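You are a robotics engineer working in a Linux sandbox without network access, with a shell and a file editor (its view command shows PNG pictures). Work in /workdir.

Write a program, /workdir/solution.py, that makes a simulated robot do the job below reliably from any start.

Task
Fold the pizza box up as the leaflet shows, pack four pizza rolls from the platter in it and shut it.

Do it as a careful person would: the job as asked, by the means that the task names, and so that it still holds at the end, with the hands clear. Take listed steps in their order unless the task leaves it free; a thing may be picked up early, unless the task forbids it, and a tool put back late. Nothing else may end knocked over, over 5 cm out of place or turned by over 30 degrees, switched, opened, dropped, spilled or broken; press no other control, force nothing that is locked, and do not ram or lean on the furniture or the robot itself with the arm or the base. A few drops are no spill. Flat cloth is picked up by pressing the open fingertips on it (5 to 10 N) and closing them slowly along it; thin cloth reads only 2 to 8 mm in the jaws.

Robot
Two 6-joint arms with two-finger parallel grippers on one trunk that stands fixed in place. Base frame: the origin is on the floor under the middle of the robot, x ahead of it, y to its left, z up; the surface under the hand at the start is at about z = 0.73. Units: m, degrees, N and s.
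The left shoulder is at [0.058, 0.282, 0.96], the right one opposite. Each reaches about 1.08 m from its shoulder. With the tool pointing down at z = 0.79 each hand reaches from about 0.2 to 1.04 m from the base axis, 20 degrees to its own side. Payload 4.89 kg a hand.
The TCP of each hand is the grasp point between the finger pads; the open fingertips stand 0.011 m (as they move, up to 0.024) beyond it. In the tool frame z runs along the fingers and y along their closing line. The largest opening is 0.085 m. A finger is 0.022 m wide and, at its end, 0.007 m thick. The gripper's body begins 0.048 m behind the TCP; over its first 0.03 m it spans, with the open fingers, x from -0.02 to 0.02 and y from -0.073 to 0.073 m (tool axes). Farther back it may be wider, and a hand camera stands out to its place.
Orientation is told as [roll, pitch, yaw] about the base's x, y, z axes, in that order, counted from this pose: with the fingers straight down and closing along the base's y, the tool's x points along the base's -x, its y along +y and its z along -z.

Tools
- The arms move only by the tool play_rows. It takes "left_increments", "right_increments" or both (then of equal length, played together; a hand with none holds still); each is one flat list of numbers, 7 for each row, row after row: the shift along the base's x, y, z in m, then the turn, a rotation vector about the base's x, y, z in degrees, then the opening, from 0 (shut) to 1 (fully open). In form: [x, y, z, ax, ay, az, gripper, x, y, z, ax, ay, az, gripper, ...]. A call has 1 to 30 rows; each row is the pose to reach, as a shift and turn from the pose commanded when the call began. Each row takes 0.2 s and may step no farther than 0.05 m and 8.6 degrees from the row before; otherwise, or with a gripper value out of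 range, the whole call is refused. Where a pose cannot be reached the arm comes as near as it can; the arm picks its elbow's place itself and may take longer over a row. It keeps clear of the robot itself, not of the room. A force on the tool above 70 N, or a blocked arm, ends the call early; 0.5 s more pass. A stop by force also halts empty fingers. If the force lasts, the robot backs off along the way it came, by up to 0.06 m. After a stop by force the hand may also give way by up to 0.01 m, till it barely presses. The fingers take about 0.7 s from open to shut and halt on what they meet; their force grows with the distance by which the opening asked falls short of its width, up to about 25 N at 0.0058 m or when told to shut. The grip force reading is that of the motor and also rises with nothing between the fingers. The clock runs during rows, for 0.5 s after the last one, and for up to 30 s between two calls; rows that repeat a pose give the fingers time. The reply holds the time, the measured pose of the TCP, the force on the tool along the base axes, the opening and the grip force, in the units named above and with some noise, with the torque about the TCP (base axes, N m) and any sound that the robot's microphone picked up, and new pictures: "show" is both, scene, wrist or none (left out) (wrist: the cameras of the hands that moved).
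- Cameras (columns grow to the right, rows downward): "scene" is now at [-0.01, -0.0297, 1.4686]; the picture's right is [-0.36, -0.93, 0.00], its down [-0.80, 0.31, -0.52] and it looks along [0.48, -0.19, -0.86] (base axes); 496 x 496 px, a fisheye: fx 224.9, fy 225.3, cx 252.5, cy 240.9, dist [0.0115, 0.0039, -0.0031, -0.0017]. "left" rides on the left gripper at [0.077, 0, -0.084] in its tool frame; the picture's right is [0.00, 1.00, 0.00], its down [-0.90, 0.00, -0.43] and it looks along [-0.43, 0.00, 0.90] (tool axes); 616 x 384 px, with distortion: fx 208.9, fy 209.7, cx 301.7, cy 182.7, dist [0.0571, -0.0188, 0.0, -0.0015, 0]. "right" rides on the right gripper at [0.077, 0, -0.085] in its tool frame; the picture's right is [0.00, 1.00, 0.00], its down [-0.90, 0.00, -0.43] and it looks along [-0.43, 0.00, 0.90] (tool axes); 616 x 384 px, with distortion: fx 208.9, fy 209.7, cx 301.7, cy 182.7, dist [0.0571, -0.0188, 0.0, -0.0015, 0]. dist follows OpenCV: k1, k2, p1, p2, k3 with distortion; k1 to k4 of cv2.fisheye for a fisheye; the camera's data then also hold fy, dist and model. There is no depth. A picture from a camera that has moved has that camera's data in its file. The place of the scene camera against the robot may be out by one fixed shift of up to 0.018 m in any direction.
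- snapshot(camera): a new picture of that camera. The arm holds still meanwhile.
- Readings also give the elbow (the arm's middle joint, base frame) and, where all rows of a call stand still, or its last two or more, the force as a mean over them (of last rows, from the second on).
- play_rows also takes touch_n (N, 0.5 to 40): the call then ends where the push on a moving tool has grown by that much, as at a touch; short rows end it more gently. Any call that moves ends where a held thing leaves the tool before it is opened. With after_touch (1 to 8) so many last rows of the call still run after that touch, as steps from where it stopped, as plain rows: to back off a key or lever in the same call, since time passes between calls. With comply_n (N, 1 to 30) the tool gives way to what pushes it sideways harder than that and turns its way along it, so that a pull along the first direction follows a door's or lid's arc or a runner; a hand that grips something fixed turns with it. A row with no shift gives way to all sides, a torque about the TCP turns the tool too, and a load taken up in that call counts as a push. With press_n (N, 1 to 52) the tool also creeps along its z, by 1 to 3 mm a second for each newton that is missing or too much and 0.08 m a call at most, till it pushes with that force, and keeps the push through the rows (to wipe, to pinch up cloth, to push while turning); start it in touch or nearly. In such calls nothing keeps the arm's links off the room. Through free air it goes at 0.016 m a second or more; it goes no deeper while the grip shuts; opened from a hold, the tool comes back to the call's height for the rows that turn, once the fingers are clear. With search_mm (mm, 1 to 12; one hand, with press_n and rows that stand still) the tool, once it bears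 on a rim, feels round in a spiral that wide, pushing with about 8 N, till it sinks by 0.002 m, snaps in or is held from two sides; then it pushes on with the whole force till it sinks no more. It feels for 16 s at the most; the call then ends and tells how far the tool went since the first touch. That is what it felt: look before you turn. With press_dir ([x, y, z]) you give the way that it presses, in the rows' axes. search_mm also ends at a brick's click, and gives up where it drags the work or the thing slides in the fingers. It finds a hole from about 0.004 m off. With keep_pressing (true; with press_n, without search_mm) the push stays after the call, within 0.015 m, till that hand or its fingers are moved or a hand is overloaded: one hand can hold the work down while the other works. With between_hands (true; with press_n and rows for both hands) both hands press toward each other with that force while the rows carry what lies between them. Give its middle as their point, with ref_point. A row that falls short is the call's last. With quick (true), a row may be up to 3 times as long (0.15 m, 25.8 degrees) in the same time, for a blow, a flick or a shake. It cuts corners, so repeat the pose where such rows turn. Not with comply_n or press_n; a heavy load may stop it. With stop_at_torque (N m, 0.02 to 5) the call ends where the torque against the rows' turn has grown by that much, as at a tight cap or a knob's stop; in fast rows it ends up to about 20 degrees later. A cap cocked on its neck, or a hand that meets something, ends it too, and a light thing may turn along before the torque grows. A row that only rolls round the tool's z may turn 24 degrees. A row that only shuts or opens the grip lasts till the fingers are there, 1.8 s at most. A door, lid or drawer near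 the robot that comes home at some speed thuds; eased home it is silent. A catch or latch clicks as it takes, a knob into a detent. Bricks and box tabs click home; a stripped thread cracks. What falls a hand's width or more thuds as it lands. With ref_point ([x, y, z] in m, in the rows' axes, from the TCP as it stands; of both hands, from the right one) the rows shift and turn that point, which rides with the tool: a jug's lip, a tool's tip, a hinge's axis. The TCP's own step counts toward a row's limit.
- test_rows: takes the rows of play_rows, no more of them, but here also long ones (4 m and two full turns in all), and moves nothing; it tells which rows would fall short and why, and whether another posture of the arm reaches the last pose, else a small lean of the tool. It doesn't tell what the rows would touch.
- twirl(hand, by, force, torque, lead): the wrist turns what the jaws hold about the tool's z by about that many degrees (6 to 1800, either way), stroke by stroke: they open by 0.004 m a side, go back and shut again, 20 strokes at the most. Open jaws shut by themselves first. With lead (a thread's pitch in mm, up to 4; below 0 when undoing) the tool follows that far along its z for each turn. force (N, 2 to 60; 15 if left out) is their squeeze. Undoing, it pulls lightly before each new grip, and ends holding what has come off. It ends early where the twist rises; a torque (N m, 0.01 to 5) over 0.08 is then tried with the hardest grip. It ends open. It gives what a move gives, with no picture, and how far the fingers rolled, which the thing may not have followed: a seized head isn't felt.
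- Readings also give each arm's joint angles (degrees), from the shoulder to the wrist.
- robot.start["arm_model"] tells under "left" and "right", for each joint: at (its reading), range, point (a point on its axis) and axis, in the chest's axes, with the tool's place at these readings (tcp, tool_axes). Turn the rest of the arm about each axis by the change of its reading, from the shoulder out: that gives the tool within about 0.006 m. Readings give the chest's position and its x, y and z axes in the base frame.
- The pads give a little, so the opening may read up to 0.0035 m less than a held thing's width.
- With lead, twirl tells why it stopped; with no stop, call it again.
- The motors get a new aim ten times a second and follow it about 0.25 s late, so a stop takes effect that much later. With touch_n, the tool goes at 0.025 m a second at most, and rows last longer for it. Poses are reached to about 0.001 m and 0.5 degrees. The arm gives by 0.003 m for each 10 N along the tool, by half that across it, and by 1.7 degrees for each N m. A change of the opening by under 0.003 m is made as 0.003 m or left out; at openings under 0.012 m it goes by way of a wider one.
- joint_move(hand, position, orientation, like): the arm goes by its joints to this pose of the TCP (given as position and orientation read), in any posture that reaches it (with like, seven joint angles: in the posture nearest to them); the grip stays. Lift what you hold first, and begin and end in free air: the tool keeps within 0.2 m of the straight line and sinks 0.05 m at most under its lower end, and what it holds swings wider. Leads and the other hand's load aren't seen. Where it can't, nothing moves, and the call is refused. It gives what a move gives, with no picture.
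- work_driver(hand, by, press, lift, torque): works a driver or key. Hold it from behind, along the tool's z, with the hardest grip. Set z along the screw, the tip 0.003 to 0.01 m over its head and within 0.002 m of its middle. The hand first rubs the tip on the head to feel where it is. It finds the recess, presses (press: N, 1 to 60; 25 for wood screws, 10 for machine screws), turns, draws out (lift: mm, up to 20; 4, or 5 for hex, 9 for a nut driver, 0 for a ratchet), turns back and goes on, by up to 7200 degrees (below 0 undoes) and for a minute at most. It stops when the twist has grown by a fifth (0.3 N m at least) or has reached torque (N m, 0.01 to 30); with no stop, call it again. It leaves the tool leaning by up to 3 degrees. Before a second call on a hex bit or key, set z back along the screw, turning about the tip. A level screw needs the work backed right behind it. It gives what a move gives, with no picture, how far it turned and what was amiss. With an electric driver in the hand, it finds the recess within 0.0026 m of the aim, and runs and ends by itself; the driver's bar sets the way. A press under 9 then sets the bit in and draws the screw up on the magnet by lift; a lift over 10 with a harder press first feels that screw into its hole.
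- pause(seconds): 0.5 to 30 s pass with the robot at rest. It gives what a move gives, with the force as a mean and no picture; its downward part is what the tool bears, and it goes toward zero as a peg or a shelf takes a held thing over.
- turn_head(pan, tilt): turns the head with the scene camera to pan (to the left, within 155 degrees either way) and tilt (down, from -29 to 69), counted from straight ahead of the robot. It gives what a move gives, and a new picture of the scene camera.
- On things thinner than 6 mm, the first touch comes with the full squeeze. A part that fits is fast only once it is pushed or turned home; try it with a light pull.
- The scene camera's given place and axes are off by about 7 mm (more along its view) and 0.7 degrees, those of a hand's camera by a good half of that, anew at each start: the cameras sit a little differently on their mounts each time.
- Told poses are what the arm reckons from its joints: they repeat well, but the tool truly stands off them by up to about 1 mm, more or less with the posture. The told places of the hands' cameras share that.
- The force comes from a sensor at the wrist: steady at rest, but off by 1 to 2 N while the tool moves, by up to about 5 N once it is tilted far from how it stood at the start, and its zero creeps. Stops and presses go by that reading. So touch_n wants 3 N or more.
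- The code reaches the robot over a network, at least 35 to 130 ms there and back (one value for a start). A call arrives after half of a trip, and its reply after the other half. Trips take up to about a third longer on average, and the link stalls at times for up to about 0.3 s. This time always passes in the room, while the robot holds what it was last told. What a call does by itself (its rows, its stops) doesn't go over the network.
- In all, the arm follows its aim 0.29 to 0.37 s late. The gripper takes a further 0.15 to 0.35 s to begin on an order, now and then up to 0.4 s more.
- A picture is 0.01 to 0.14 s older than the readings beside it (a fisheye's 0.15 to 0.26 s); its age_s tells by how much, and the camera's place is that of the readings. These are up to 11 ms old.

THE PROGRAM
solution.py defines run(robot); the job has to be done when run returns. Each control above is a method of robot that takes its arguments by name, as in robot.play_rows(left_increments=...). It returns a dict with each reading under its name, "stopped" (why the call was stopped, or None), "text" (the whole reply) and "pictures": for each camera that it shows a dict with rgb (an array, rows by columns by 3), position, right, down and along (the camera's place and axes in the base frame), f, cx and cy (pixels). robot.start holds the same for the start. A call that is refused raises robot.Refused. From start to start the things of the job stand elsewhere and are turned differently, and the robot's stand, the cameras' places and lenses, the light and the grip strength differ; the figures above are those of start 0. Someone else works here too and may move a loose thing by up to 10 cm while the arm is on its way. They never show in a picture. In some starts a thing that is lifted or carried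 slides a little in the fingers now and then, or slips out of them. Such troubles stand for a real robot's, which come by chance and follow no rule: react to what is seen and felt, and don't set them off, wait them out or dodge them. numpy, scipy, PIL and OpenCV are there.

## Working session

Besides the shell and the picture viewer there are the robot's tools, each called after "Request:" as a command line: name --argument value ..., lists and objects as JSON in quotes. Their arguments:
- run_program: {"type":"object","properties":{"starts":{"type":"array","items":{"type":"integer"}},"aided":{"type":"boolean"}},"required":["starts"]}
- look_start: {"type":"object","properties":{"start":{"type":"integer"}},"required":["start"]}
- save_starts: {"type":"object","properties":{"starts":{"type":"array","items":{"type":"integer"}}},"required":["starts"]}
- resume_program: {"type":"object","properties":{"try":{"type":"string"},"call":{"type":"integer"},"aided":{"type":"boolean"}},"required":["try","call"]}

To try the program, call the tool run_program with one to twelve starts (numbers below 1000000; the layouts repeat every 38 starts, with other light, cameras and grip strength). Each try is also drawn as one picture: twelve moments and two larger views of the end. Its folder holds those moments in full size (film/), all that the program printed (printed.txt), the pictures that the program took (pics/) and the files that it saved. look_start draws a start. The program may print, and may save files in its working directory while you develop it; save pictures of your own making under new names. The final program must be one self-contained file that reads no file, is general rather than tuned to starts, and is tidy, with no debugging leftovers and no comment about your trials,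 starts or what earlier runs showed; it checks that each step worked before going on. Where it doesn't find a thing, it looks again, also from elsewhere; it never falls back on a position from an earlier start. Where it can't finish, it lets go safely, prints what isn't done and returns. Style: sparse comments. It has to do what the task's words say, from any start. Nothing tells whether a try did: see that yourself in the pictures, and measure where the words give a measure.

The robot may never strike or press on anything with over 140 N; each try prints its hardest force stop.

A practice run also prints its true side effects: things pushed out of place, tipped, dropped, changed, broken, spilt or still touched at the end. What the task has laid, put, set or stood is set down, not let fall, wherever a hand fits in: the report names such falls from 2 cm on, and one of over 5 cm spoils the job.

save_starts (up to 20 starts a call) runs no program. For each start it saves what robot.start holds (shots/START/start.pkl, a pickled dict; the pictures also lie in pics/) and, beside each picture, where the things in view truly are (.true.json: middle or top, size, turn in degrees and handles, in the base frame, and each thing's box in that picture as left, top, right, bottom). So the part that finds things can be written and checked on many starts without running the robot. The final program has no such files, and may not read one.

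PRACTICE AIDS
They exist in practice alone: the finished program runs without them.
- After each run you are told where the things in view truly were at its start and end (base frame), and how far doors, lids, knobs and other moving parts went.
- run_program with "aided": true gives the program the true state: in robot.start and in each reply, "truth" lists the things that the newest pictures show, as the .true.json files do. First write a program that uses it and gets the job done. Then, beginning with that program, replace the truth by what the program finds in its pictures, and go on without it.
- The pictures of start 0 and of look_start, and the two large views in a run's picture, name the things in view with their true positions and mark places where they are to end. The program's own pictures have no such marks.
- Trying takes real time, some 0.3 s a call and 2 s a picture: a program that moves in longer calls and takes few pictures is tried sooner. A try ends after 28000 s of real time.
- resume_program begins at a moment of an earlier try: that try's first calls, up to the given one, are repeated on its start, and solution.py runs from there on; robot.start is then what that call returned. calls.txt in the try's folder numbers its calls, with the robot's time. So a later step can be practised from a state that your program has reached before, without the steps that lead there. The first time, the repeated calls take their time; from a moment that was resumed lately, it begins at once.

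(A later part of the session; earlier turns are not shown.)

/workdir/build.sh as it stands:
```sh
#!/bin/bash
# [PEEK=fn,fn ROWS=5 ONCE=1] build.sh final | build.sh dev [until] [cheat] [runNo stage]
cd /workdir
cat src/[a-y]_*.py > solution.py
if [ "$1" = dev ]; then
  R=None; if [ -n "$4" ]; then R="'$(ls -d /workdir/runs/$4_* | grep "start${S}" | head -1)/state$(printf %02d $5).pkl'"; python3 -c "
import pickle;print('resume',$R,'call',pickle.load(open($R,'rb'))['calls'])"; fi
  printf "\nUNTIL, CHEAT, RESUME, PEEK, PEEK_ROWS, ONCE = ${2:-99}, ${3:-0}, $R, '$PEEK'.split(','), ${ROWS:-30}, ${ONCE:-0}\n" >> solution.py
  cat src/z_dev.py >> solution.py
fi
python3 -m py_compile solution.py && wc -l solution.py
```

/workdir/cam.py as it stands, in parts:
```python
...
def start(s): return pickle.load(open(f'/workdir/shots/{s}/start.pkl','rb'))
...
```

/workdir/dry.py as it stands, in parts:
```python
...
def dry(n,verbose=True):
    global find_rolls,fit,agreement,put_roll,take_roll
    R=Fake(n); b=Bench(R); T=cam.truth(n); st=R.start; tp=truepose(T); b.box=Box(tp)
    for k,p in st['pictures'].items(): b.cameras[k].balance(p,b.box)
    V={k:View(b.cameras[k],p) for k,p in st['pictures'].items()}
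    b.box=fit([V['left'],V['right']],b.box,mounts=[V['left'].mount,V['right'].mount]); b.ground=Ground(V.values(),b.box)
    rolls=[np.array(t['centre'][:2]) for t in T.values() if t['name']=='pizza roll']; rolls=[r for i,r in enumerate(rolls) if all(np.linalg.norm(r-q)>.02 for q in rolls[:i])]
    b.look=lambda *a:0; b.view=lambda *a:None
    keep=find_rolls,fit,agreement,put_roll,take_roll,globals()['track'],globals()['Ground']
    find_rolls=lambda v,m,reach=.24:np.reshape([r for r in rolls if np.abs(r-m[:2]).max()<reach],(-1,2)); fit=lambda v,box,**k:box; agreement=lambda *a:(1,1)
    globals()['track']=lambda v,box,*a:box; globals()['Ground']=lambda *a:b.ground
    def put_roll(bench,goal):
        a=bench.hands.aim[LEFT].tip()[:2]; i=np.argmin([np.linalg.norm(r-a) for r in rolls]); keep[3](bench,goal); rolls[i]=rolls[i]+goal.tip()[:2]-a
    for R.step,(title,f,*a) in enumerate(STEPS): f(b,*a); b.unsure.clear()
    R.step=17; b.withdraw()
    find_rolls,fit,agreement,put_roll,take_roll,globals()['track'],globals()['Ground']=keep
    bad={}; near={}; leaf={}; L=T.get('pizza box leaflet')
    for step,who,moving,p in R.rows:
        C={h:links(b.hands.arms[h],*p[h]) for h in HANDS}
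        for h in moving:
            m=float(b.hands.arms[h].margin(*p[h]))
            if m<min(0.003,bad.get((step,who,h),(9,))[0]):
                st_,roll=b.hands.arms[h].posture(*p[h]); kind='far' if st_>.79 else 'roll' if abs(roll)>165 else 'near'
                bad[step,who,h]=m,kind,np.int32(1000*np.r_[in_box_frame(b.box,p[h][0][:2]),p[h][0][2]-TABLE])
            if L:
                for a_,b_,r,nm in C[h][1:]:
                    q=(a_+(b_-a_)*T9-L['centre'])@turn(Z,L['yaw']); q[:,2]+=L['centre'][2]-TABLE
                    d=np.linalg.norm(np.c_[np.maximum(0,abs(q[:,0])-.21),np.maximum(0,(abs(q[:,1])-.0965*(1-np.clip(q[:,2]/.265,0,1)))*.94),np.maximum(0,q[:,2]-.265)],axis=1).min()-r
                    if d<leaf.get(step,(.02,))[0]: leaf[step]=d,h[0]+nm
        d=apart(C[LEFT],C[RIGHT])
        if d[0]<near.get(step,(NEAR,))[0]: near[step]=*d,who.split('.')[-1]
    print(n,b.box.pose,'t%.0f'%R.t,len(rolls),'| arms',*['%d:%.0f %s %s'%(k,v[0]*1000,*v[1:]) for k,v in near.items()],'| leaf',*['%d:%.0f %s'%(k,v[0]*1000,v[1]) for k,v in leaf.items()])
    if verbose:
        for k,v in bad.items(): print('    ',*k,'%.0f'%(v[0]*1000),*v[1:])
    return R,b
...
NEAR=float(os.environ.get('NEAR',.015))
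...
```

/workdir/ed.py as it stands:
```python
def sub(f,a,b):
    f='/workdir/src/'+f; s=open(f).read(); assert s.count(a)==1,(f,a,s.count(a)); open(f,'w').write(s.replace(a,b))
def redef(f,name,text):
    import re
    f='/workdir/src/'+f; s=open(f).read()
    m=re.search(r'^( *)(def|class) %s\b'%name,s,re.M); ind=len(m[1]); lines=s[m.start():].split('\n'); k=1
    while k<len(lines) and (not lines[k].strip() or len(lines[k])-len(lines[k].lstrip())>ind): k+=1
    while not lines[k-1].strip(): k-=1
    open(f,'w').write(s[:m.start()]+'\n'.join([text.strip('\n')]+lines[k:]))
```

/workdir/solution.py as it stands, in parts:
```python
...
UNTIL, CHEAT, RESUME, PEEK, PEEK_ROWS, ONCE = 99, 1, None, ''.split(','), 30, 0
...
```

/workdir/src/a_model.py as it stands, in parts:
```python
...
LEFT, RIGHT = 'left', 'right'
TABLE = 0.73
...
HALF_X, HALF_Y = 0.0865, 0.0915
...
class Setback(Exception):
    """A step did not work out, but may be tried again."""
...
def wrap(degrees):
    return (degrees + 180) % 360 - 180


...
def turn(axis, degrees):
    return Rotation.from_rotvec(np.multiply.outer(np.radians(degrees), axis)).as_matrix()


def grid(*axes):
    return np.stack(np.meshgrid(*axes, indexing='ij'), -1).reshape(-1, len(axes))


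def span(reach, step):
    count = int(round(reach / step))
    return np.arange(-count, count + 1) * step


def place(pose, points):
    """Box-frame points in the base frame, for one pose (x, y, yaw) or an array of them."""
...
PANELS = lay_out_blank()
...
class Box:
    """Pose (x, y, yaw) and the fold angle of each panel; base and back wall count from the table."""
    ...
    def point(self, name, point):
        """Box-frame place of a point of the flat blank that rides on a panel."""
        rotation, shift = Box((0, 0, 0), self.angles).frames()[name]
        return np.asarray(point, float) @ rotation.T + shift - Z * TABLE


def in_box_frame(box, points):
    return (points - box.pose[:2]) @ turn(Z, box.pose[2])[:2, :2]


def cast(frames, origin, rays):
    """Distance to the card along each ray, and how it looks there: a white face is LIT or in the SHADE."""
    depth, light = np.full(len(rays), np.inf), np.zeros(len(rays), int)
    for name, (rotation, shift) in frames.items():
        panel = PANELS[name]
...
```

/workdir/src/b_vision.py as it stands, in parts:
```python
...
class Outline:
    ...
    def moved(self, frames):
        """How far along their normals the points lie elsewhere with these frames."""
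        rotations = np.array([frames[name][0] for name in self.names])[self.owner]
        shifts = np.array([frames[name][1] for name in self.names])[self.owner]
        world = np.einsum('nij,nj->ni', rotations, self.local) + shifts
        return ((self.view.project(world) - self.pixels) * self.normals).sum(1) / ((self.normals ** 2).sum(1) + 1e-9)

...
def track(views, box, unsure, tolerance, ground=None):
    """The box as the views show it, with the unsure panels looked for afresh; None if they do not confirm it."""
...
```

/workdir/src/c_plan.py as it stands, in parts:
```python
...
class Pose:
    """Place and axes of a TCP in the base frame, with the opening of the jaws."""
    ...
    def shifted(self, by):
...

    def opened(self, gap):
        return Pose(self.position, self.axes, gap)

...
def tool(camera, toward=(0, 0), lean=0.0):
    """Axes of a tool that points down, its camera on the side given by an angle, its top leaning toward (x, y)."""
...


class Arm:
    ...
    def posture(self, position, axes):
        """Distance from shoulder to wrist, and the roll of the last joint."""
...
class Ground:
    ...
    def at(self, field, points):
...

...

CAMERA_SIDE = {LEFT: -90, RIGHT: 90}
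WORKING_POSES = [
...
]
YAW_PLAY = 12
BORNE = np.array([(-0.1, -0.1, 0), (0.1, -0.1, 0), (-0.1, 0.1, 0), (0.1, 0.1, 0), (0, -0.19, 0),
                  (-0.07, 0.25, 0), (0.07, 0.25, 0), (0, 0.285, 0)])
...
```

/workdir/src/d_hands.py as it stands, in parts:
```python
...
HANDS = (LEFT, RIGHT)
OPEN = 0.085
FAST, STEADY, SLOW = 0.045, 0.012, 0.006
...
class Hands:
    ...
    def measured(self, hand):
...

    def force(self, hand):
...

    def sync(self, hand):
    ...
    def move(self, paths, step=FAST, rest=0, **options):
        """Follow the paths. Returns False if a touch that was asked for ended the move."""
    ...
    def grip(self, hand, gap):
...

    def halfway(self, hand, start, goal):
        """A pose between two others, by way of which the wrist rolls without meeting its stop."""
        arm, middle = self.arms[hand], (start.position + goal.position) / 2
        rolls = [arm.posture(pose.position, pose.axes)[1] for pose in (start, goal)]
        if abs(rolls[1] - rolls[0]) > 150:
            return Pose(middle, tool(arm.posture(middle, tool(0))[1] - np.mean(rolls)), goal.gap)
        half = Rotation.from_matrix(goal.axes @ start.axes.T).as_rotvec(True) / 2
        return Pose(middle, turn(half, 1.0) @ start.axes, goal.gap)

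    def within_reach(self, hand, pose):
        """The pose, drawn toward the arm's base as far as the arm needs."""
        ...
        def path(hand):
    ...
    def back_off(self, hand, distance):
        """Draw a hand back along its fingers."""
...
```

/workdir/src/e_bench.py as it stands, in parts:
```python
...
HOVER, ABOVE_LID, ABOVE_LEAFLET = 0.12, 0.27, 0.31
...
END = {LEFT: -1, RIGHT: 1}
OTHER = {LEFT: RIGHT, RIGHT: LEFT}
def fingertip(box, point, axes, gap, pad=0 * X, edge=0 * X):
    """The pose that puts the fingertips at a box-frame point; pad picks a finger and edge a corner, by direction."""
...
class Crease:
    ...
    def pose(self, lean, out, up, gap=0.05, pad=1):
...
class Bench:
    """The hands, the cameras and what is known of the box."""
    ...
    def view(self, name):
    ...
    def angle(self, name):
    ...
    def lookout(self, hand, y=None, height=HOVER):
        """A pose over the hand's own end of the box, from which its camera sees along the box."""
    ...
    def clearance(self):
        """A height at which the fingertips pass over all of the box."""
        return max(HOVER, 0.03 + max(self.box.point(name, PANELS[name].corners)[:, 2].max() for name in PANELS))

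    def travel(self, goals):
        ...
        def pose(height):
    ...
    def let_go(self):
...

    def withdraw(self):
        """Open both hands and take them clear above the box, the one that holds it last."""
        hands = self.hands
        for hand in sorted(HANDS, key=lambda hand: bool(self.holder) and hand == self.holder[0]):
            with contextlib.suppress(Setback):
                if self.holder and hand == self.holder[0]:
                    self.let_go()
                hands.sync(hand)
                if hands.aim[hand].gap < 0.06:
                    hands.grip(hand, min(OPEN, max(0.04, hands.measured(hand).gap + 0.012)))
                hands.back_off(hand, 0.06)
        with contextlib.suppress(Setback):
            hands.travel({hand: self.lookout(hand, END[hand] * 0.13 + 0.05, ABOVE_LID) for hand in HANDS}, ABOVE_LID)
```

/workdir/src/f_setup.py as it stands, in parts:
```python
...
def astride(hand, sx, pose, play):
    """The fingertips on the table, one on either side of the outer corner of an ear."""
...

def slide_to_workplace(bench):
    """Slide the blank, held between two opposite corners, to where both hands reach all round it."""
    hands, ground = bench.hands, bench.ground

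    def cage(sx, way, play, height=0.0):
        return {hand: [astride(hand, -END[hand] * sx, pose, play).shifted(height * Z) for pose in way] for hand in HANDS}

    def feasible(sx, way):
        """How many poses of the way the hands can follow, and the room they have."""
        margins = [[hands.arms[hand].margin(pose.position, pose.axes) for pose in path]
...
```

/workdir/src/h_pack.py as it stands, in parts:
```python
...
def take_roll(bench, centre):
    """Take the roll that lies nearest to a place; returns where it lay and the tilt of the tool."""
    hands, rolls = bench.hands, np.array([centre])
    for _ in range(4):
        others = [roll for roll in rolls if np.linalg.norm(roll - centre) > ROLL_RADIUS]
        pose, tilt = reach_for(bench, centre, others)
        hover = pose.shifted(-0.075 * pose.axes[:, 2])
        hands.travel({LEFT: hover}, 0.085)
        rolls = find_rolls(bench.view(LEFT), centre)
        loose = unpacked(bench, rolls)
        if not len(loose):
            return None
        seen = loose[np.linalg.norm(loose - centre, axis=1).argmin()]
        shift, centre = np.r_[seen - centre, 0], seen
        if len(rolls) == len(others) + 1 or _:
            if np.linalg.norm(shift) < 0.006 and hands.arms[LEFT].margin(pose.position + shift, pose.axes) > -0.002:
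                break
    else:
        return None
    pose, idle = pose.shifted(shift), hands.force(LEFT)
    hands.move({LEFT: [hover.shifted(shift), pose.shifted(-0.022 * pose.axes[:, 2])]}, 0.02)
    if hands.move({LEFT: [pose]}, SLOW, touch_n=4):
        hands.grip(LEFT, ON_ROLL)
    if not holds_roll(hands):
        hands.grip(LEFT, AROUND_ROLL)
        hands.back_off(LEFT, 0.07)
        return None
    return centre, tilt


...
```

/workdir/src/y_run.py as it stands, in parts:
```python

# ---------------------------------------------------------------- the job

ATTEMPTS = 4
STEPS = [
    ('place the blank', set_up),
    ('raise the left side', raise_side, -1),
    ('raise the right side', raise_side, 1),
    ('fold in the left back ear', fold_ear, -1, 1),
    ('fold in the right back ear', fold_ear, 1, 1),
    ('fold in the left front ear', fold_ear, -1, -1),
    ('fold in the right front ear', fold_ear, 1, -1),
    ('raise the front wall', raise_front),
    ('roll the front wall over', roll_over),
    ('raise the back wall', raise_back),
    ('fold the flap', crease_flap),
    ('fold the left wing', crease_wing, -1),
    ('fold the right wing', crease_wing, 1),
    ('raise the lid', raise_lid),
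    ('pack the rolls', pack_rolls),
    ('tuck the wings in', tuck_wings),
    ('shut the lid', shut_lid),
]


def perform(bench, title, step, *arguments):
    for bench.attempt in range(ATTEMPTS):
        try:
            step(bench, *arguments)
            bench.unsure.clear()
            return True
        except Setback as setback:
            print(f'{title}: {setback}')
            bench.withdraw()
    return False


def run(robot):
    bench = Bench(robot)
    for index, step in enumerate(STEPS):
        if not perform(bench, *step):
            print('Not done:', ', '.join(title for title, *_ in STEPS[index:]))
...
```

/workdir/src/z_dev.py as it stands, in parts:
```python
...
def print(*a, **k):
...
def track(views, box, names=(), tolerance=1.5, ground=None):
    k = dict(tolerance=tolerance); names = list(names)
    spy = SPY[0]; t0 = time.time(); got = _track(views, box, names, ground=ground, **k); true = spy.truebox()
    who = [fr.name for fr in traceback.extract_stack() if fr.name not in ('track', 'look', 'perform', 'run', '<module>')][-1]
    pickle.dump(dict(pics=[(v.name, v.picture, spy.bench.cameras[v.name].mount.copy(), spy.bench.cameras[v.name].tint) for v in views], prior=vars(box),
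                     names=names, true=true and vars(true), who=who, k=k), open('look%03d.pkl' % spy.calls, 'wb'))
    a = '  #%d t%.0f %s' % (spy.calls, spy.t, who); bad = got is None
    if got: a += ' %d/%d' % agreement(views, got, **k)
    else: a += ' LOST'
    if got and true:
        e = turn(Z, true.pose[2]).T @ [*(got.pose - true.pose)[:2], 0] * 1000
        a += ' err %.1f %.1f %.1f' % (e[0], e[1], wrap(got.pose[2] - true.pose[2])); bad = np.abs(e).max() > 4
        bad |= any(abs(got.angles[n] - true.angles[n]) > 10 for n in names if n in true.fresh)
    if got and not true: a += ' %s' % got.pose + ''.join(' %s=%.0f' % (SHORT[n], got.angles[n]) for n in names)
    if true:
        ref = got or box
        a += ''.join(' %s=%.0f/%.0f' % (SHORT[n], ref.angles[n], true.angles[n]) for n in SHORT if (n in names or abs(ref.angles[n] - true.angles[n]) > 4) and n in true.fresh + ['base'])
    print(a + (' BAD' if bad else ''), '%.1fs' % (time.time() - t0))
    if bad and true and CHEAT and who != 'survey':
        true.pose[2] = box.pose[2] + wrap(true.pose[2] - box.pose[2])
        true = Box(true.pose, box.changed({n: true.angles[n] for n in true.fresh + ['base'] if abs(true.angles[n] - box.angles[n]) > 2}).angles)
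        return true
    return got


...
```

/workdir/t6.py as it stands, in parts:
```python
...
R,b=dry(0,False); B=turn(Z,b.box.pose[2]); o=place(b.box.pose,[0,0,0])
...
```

```bash
cd /workdir && sed -i 's/,8)$/,4)/; s/(230,230)/(380,380)/' t3.py && python3 t3.py 11 13 22 32 33 23 31 8 >/dev/null
```

```text
(no output)
```

View /workdir/tmp/a.png

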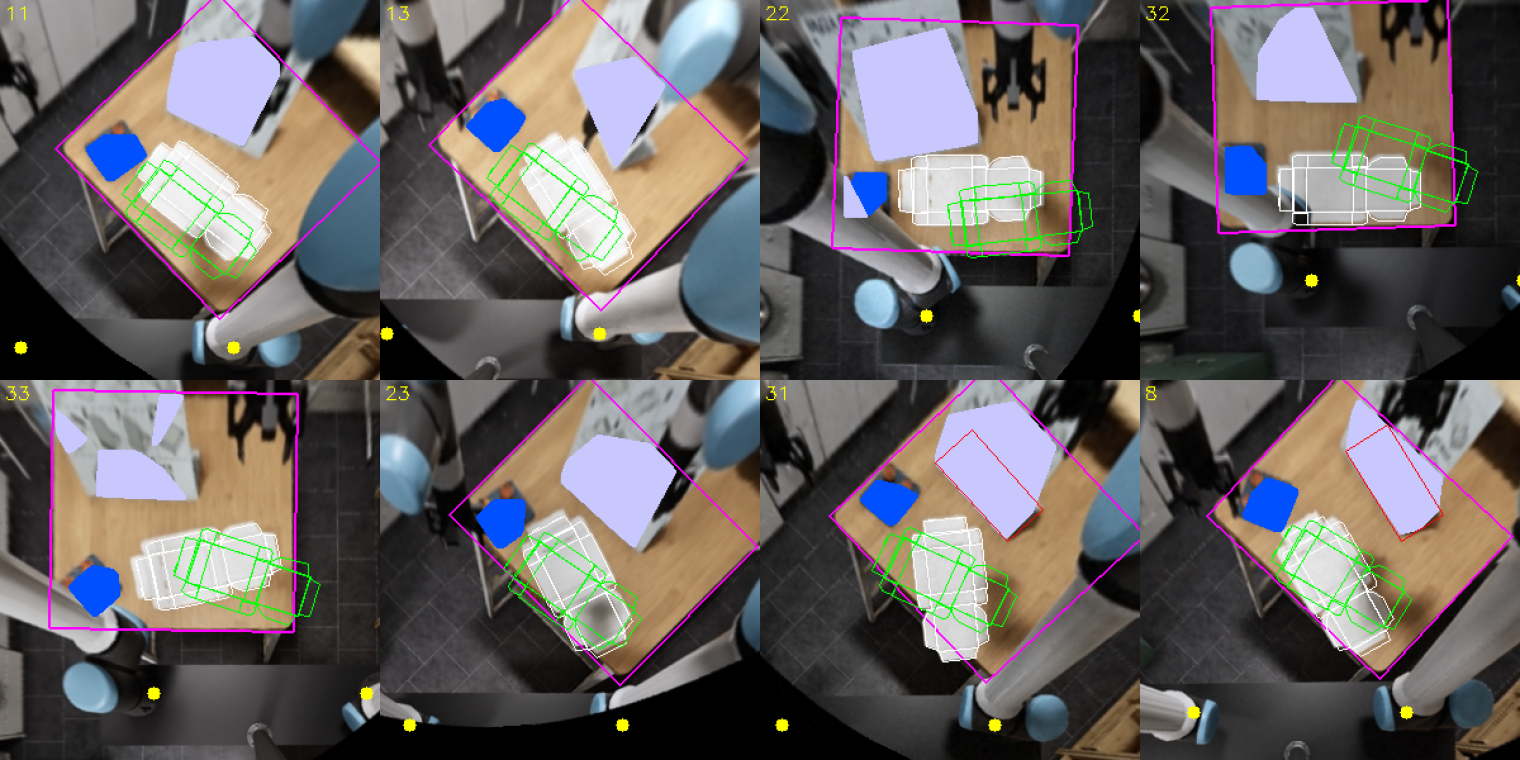

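```bash
cd /workdir
python3 - <<'E'
from ed import *
s=open('src/c_plan.py').read()
a=s.index('CAMERA_SIDE = ')
s=s[:a]+'''class Stage:
    """What a part of the job needs, in the box frame: tool poses, and places that need table or free room."""

    def __init__(self, poses, borne, fingers, wrists, then=None):
        self.poses, self.then = poses, then
        self.borne, self.fingers, self.wrists = (np.c_[points, np.zeros(len(points))]
                                                 for points in (borne, fingers, wrists))

    def awkwardness(self, poses, ground, arms):
        """How badly each pose of the box lacks reach, table under it or room around it (m squared)."""
        def lack(field, points, wanted):
            return shortfall(ground.at(field, place(poses, points)), wanted)

        yaws = turn(Z, poses[:, 2])
        margins = np.stack([arms[hand].margin(place(poses, np.array(tip) - 0.02 * axes[:, 2]), yaws @ axes)
                            for hand, tip, axes in self.poses], -1)
        askew = np.abs(wrap(poses[:, 2] - easy_yaw(poses)))[:, None]
        return (8 * shortfall(margins, 0.015) + 0.1 * shortfall(margins, 0.05) + 2e-5 * shortfall(YAW_PLAY + 2, askew)
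                + lack(ground.table, self.borne, 0.015) + 0.01 * lack(ground.table, self.fingers, 0.0)
                + 2 * lack(ground.platter, self.fingers, 0.02) + 2 * lack(ground.leaflet, self.fingers, 0.04)
                + lack(ground.leaflet, self.wrists, 0.0) + 0.02 * lack(ground.leaflet, self.wrists, 0.04))


def shortfall(values, wanted):
    return (np.maximum(0, wanted - values) ** 2).sum(-1)


def easy_yaw(poses):
    """The turn of the box at which the two arms keep best clear of each other."""
    return 160 + 110 * poses[:, 1]


def both_sides(*points):
    return [(sx * x, y) for x, y in points for sx in (-1, 1)]


CAMERA_SIDE = {LEFT: -90, RIGHT: 90}
YAW_PLAY = 12
SHUTTING = Stage(
    poses=[(LEFT, (0.1, -0.04, 0.1), tool(-90, (1, 0), 37)), (RIGHT, (-0.1, -0.04, 0.1), tool(90, (-1, 0), 37)),
           (LEFT, (-0.04, 0.04, 0.1), tool(-90)), (LEFT, (0, -0.12, 0.02), tool(-90, (0, -1), 25)),
           (RIGHT, (0, 0.3, 0.08), tool(0, (0, 1), 35))],
    borne=both_sides((0.1, -0.1), (0.1, 0.1)),
    fingers=both_sides((0.11, -0.11), (0.11, 0), (0.11, 0.11), (0.11, 0.25), (0, -0.14)),
    wrists=[(-0.26, -0.06), (-0.26, 0.045)])
CREASING = Stage(
    poses=[(RIGHT, (0.12, 0.245, 0.02), tool(90, (1, 0), 33)), (RIGHT, (-0.12, 0.245, 0.02), tool(90, (-1, 0), 33)),
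           (RIGHT, (0, 0.355, 0.02), tool(0, (0, 1), 33)), (LEFT, (0, 0.18, 0.09), tool(-90, (0, -1), 20))],
    borne=both_sides((0.1, -0.09), (0.1, 0.1), (0.08, 0.25), (0, 0.3)),
    fingers=both_sides((0.09, -0.095), (0, -0.095), (0.09, 0.05), (0.15, 0.2), (0.15, 0.29), (0.07, 0.37)),
    wrists=[(-0.26, 0.14), (-0.26, 0.25)], then=SHUTTING)
FOLDING = Stage(
    poses=[(LEFT, (0, -0.185, 0), tool(0, (0, -1), 25)), (LEFT, (0, -0.075, 0.06), tool(0, (0, -1), 40)),
           (LEFT, (-0.156, -0.13, 0.065), tool(-90, (1, 0), 9)), (LEFT, (0.137, -0.14, 0.02), tool(-90, (-1, 0), 6)),
           (RIGHT, (-0.13, 0.045, 0.02), tool(90, (-1, 0), 33)), (RIGHT, (0.13, 0.045, 0.02), tool(90, (1, 0), 33)),
           (RIGHT, (0.137, 0.14, 0.02), tool(90, (-1, 0), 6))],
    borne=both_sides((0.1, -0.1), (0.1, 0.1), (0, -0.19), (0, 0.2)),
    fingers=both_sides((0, -0.235), (0.085, -0.2), (0.137, -0.15), (0.15, -0.05), (0.17, 0.045), (0.137, 0.15),
                       (0.125, 0.29), (0.07, 0.36)),
    wrists=[(-0.26, -0.06), (-0.26, 0.045), (-0.26, 0.14), (-0.2, -0.2), (0, -0.3)], then=CREASING)


def choose_workplace(box, stage, ground, arms):
    """The best pose to which the box can be slid straight; None if it is about as well placed as it is."""
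    present = stage.awkwardness(box.pose[None], ground, arms)[0]
    if present < WORTH_A_SLIDE:
        return None
    poses = grid(np.arange(0.4, 0.75, 0.01), box.pose[1] + span(0.32, 0.01), span(YAW_PLAY, 3))
    poses[:, 2] = box.pose[2] + wrap(poses[:, 2] + easy_yaw(poses) - box.pose[2])
    costs = stage.awkwardness(poses, ground, arms)
    ranks, later = costs + 2e-4 * np.linalg.norm((poses - box.pose) * [1, 1, 0.004], axis=1), stage.then
    while later:
        ranks += 0.2 * np.minimum(later.awkwardness(poses, ground, arms), 3 * WORTH_A_SLIDE)
        later = later.then
    obstacles, corners = np.minimum(ground.platter, ground.leaflet), box.corners()
    room = np.minimum(ground.at(obstacles, place(box.pose, corners)) - 0.004, 0.012)
    for best in np.argsort(ranks):
        if (ground.at(obstacles, place(np.linspace(box.pose, poses[best], 12), corners)) >= room).all():
            worth = present - costs[best] > WORTH_A_SLIDE and box.distance(poses[best]) > 0.012
            return poses[best] if worth else None
'''
s=s.replace("YAW_PLAY = 12\n","YAW_PLAY, WORTH_A_SLIDE = 12, 0.022 ** 2\n")
open('src/c_plan.py','w').write(s)
sub('a_model.py','''        return np.asarray(point, float) @ rotation.T + shift - Z * TABLE
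''','''        return np.asarray(point, float) @ rotation.T + shift - Z * TABLE

    def corners(self):
        frames = Box((0, 0, 0), self.angles).frames()
        return np.vstack([PANELS[name].corners @ turned.T + shift for name, (turned, shift) in frames.items()]) - Z * TABLE

    def distance(self, pose):
        """How far the box would have to move to come to another pose."""
        ends = [(0, -0.2, 0), (0, 0.25, 0)]
        return np.linalg.norm(place(pose, ends) - place(self.pose, ends), axis=1).max()
''')
redef('e_bench.py','look','''
    def look(self, views=None, leeway=0.04):
        """Find the box afresh, and the panels that are being worked on; returns how far it has moved."""
        box = track(views or [self.view(hand) for hand in HANDS], self.box, self.unsure, self.tolerance, self.ground)
        if box is None:
            raise Setback('the box is not seen clearly')
        moved, self.box = box.distance(self.box.pose), box
        if moved > leeway:
            raise Setback('the box has moved')
        return moved

    def look_again(self):
        """Find the box from high above, from other places if need be."""
        for middle, apart, height in ((0.05, 0.13, ABOVE_LID), (0.0, 0.12, 0.19), (0.03, 0.2, ABOVE_LEAFLET)):
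            height = max(height, self.clearance())
            goals = {hand: self.lookout(hand, middle + END[hand] * apart, height).opened(0.015) for hand in HANDS}
            with contextlib.suppress(Setback):
                self.hands.travel({hand: self.hands.within_reach(hand, goals[hand]) for hand in HANDS}, height)
                return self.look(leeway=np.inf)
        raise Setback('the box is not found')
''')
sub('e_bench.py',"0.03 + max(self.box.point(name, PANELS[name].corners)[:, 2].max() for name in PANELS))","0.03 + self.box.corners()[:, 2].max())")
redef('e_bench.py','withdraw','''
    def withdraw(self):
        """Open both hands and take them clear above the box, the one that holds it last."""
        hands = self.hands
        for hand in sorted(HANDS, key=lambda hand: bool(self.holder) and hand == self.holder[0]):
            with contextlib.suppress(Setback):
                if self.holder and hand == self.holder[0]:
                    self.let_go()
                hands.sync(hand)
                if hands.aim[hand].gap < 0.06:
                    hands.grip(hand, min(OPEN, max(0.04, hands.measured(hand).gap + 0.012)))
                if hands.aim[hand].tip()[2] < TABLE + ABOVE_LID:
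                    hands.back_off(hand, 0.08)
''')
redef('f_setup.py','slide_to_workplace','''
def slide_blank(bench, goal):
    """Slide the flat blank toward a pose, held between two opposite corners."""
    hands, ground = bench.hands, bench.ground

    def cage(sx, way, play, height=0.0):
        return {hand: [astride(hand, -END[hand] * sx, pose, play).shifted(height * Z) for pose in way] for hand in HANDS}

    def feasible(sx, way):
        """How many poses of the way the hands can follow, and the room they have."""
        margins = [[hands.arms[hand].margin(pose.position, pose.axes) for pose in path]
                   for height in (0, 0.1) for hand, path in cage(sx, way, 0.009, height).items()]
        tips = np.array([pose.position for path in cage(sx, way, 0.02).values() for pose in path])
        room = min(ground.at(ground.leaflet, tips).min() - 0.02, ground.at(ground.platter, tips).min(), np.min(margins))
        return np.cumprod(np.min(margins, 0) > -0.003).sum(), room

    way = np.linspace(bench.box.pose, goal, 16)
    sx = max((1, -1), key=lambda sx: feasible(sx, way))
    way = way[:max(2, feasible(sx, way)[0])]
    hands.travel({hand: path[0] for hand, path in cage(sx, way[:1], 0.009, 0.1).items()}, HOVER)
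    if bench.look(leeway=np.inf) > 0.015:
        return
    way, bench.box = np.linspace(bench.box.pose, way[-1], 10), Box(way[-1])
    hands.move(cage(sx, way[:1], 0.009, 0.02), 0.03)
    hands.move(cage(sx, way[:1], 0.009), SLOW, rest=1)
    hands.move(cage(sx, way, 0.0015), STEADY, rest=1)
    hands.move(cage(sx, way[-1:], 0.009, 0.1), 0.03, rest=1)
    bench.look(leeway=np.inf)


def slide_by_side(bench, goal, sides):
    """Slide the box to a pose by one of its standing sides."""
    hands = bench.hands

    def astraddle(hand, sx, pose, gap, height=0.028):
        return fingertip(Box(pose), (sx * HALF_X, END[hand] * 0.01, height), tool(CAMERA_SIDE[hand]), gap)

    def margin(choice):
        poses = [astraddle(*choice, pose, 0, 0.09) for pose in np.linspace(bench.box.pose, goal, 5)]
        return min(hands.arms[choice[0]].margin(pose.position, pose.axes) for pose in poses)

    lid_up = bench.angle('back') > 25
    hand, sx = max(itertools.product([LEFT] if lid_up else HANDS, sides), key=margin)
    aside = bench.lookout(OTHER[hand], -END[hand] * 0.2, bench.clearance())
    bench.travel({hand: astraddle(hand, sx, bench.box.pose, 0.034, 0.09),
                  OTHER[hand]: hands.within_reach(OTHER[hand], aside)})
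    if bench.look(leeway=np.inf) > 0.012:
        return
    way = np.linspace(bench.box.pose, goal, 8)
    hands.move({hand: [astraddle(hand, sx, way[0], 0.034, height) for height in (0.08, 0.028)]}, STEADY)
    hands.move({hand: [astraddle(hand, sx, way[0], 0)]}, rest=5)
    if hands.measured(hand).gap < 0.0015:
        raise Setback('the side is not between the fingers')
    bench.box = Box(goal, bench.box.angles)
    aside = [bench.lookout(OTHER[hand], -END[hand] * 0.2, bench.clearance())]
    hands.move({hand: [astraddle(hand, sx, pose, 0) for pose in way], OTHER[hand]: aside}, STEADY, rest=1)
    hands.move({hand: [astraddle(hand, sx, goal, 0.034)]}, rest=3)
    hands.move({hand: [astraddle(hand, sx, goal, 0.034, HOVER)]}, 0.03, rest=1)
    bench.look(leeway=np.inf)


def slide_to_workplace(bench, stage):
    """Bring the box to where both hands reach all that the stage needs."""
    for _ in range(4):
        sides = [sx for sx in (-1, 1) if bench.angle(('side', sx)) > 72 and bench.angle('lid') < 50]
        flat = max(bench.box.angles.values()) < 9
        goal = choose_workplace(bench.box, stage, bench.ground, bench.hands.arms) if flat or sides else None
        if goal is None:
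            return
        bench.let_go()
        if flat:
            slide_blank(bench, goal)
        else:
            slide_by_side(bench, goal, sides)
    raise Setback('the box does not come to a place within reach')
''')
sub('f_setup.py','    slide_to_workplace(bench)\n','    slide_to_workplace(bench, FOLDING)\n')
sub('f_setup.py','''    aside = bench.lookout(OTHER[hand], -END[hand] * 0.2, bench.clearance())
    bench.travel({hand: astraddle(hand, sx, bench.box.pose, 0.034, 0.09),
                  OTHER[hand]: hands.within_reach(OTHER[hand], aside)})
''','''    bench.travel({hand: astraddle(hand, sx, bench.box.pose, 0.034, 0.09), OTHER[hand]: aside(bench.box.pose)})
''')
sub('f_setup.py','''    aside = [bench.lookout(OTHER[hand], -END[hand] * 0.2, bench.clearance())]
    hands.move({hand: [astraddle(hand, sx, pose, 0) for pose in way], OTHER[hand]: aside}, STEADY, rest=1)
''','''    hands.move({hand: [astraddle(hand, sx, pose, 0) for pose in way], OTHER[hand]: [*map(aside, way)]}, STEADY, rest=1)
''')
sub('f_setup.py','''    lid_up = bench''','''    def aside(pose):
        above = fingertip(Box(pose), (0, -END[hand] * 0.17, bench.clearance()), tool(-CAMERA_SIDE[hand]), 0.05)
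        return hands.within_reach(OTHER[hand], above)

    lid_up = bench''')
open('src/y_run.py','w').write('''

# ---------------------------------------------------------------- the job

ATTEMPTS = 4
STEPS = [
    ('place the blank', None, set_up),
    ('raise the left side', FOLDING, raise_side, -1),
    ('raise the right side', FOLDING, raise_side, 1),
    ('fold in the left back ear', FOLDING, fold_ear, -1, 1),
    ('fold in the right back ear', FOLDING, fold_ear, 1, 1),
    ('fold in the left front ear', FOLDING, fold_ear, -1, -1),
    ('fold in the right front ear', FOLDING, fold_ear, 1, -1),
    ('raise the front wall', FOLDING, raise_front),
    ('roll the front wall over', FOLDING, roll_over),
    ('raise the back wall', CREASING, raise_back),
    ('fold the flap', CREASING, crease_flap),
    ('fold the left wing', CREASING, crease_wing, -1),
    ('fold the right wing', CREASING, crease_wing, 1),
    ('raise the lid', SHUTTING, raise_lid),
    ('pack the rolls', SHUTTING, pack_rolls),
    ('tuck the wings in', SHUTTING, tuck_wings),
    ('shut the lid', SHUTTING, shut_lid),
]


def perform(bench, title, stage, step, *arguments):
    for bench.attempt in range(ATTEMPTS):
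        try:
            if stage and bench.attempt:
                bench.look_again()
            if stage:
                slide_to_workplace(bench, stage)
            step(bench, *arguments)
            bench.unsure.clear()
            return True
        except (Setback, bench.robot.Refused) as setback:
            print(f'{title}: {setback}')
            bench.withdraw()
    return False


def run(robot):
    bench = Bench(robot)
    for index, step in enumerate(STEPS):
        if not perform(bench, *step):
            print('Not done:', ', '.join(title for title, *_ in STEPS[index:]))
            return
    print('The box is folded, packed and shut.')
''')
s=open('dry.py').read()
s=s.replace("for R.step,(title,f,*a) in enumerate(STEPS): f(b,*a); b.unsure.clear()","""pl=[]
    for R.step,(title,stage,f,*a) in enumerate(STEPS):
        if stage:
            slide_to_workplace(b,stage)
            if not pl or b.box.distance(pl[-1][1])>.001: pl.append((R.step,b.box.pose,stage.awkwardness(b.box.pose[None],b.ground,b.hands.arms)[0]**.5*1000))
        f(b,*a); b.unsure.clear()""").replace("b.look=lambda *a:0","b.look=lambda *a,**k:0").replace("print(n,b.box.pose,","print(n,*['%d:(%.2f %.2f %.0f)c%.0f'%(i,*q[:2],q[2]%360,c) for i,q,c in pl],")
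s=s.replace("np.r_[in_box_frame(b.box,p[h][0][:2])","np.r_[in_box_frame(Box([q for i,q,c in pl if i<=max(step,1)][-1]),p[h][0][:2])")
open('dry.py','w').write(s)
E
cat > dryall.sh <<'E'
(NEAR=.015 python3 dry.py $(seq 0 18) > tmp/d1.txt &  NEAR=.015 python3 dry.py $(seq 19 37) > tmp/d2.txt; wait); cat tmp/d1.txt tmp/d2.txt | sed 's/| arms | leaf$//' | cut -c1-170
E
bash dryall.sh
```

```text
0 1:(0.60 -0.08 152)c11 t541 4 
1 1:(0.47 0.11 181)c5 t545 4 
2 1:(0.65 -0.12 152)c9 t542 4 
3 1:(0.64 -0.07 149)c1 t539 4 
4 1:(0.64 -0.09 150)c1 t598 4 
     14 pack_rolls.take_roll left 1 far [-264 -373   31]
     14 pack_rolls.take_roll.grip left 1 far [-264 -373   31]
5 1:(0.46 0.12 182)c9 13:(0.46 0.06 179)c1 t555 4 
6 1:(0.63 -0.07 150)c5 t556 4 
7 1:(0.63 -0.09 150)c3 t544 4 
8 1:(0.63 -0.10 149)c2 t535 4 
9 1:(0.63 -0.07 152)c0 t558 4 
10 1:(0.64 -0.09 150)c1 t542 4 
11 1:(0.57 -0.19 151)c4 9:(0.66 -0.13 146)c2 t547 4 
12 1:(0.46 0.11 184)c10 t543 4 
13 1:(0.58 -0.18 152)c4 9:(0.65 -0.11 148)c5 t552 4 
14 1:(0.61 -0.03 153)c3 t540 4 
15 1:(0.62 -0.04 153)c1 t538 4 
16 1:(0.62 -0.13 146)c9 t555 4 
17 1:(0.60 -0.05 155)c6 t532 4 
18 1:(0.64 -0.12 153)c6 t620 4 
     14 pack_rolls.take_roll left 1 far [-295 -266   29]
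     14 pack_rolls.take_roll.grip left 1 far [-295 -266   29]
19 1:(0.63 -0.09 150)c2 t537 4 
20 1:(0.63 -0.07 149)c7 t558 4 
21 1:(0.58 -0.16 152)c2 9:(0.63 -0.07 153)c4 t546 4 
22 1:(0.48 0.18 171)c7 13:(0.46 0.08 181)c5 t562 4 
     14 pack_rolls.take_roll.travel left -24 roll [ -14 -272  137]
     14 pack_rolls.put_roll.put_roll left -24 roll [  -9 -191   73]
23 1:(0.61 -0.19 151)c18 9:(0.67 -0.14 144)c5 t551 4 
24 1:(0.45 0.14 173)c11 13:(0.52 0.05 166)c4 t558 4 
25 1:(0.62 -0.09 150)c6 t534 4 
26 1:(0.63 -0.14 145)c11 t588 4 
27 1:(0.65 -0.12 153)c7 t560 4 
     14 pack_rolls.take_roll left 1 far [-230 -382   34]
     14 pack_rolls.take_roll.grip left 1 far [-230 -382   34]
28 1:(0.64 -0.09 151)c2 t588 4 
29 1:(0.65 -0.12 153)c8 t535 4 
30 1:(0.61 -0.03 154)c4 t536 4 
31 1:(0.59 -0.21 149)c20 9:(0.67 -0.14 144)c1 t616 4 
     14 pack_rolls.take_roll left 1 far [-195 -316   31]
     14 pack_rolls.take_roll.grip left 1 far [-195 -316   31]
32 1:(0.48 0.20 170)c3 13:(0.46 0.08 181)c5 t559 4 
33 1:(0.48 0.20 170)c3 13:(0.46 0.08 181)c6 t558 4 
34 1:(0.54 0.10 162)c10 t544 4 
35 1:(0.63 -0.13 149)c9 t588 4 
36 1:(0.64 -0.03 148)c9 t525 4 
37 1:(0.64 -0.12 153)c6 t590 4 
```

```bash
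cd /workdir && python3 - <<'E'
from ed import *
redef('d_hands.py','halfway','''
    def halfway(self, hand, start, goal):
        """A pose between two others, by way of which the wrist rolls without meeting its stop."""
        arm, middle = self.arms[hand], (start.position + goal.position) / 2
        roll = np.mean([arm.posture(pose.position, pose.axes)[1] for pose in (start, goal)])
        axes = turn(Rotation.from_matrix(goal.axes @ start.axes.T).as_rotvec(True), 0.5) @ start.axes
        if abs(arm.posture(middle, axes)[1] - roll) > 45:
            axes = tool(arm.posture(middle, tool(0))[1] - roll)
        return Pose(middle, axes, goal.gap)
''')
sub('h_pack.py','''    for _ in range(4):
        others''','''    for tried in range(4):
        others''')
sub('h_pack.py','''        if len(rolls) == len(others) + 1 or _:
            if np.linalg.norm(shift) < 0.006 and hands.arms[LEFT].margin(pose.position + shift, pose.axes) > -0.002:
                break
''','''        as_planned = np.linalg.norm(shift) < 0.006 and (tried or len(rolls) == len(others) + 1)
        if as_planned and hands.arms[LEFT].margin(pose.position + shift, pose.axes) > -0.002:
            break
''')
sub('h_pack.py','pose, idle = pose.shifted(shift), hands.force(LEFT)','pose = pose.shifted(shift)')
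sub('z_dev.py',"    if bad and true and CHEAT and who != 'survey':","    if bad and true and CHEAT and spy.bench.tolerance < 3:")
E
python3 dry.py 22 24 32 | cut -c1-150; ./build.sh dev 99 1
```

```text
22 1:(0.48 0.18 171)c7 13:(0.46 0.08 181)c5 t563 4 | arms | leaf
24 1:(0.45 0.14 173)c11 13:(0.52 0.05 166)c4 t558 4 | arms | leaf
32 1:(0.48 0.20 170)c3 13:(0.46 0.08 181)c5 t559 4 | arms | leaf
1822 solution.py
```

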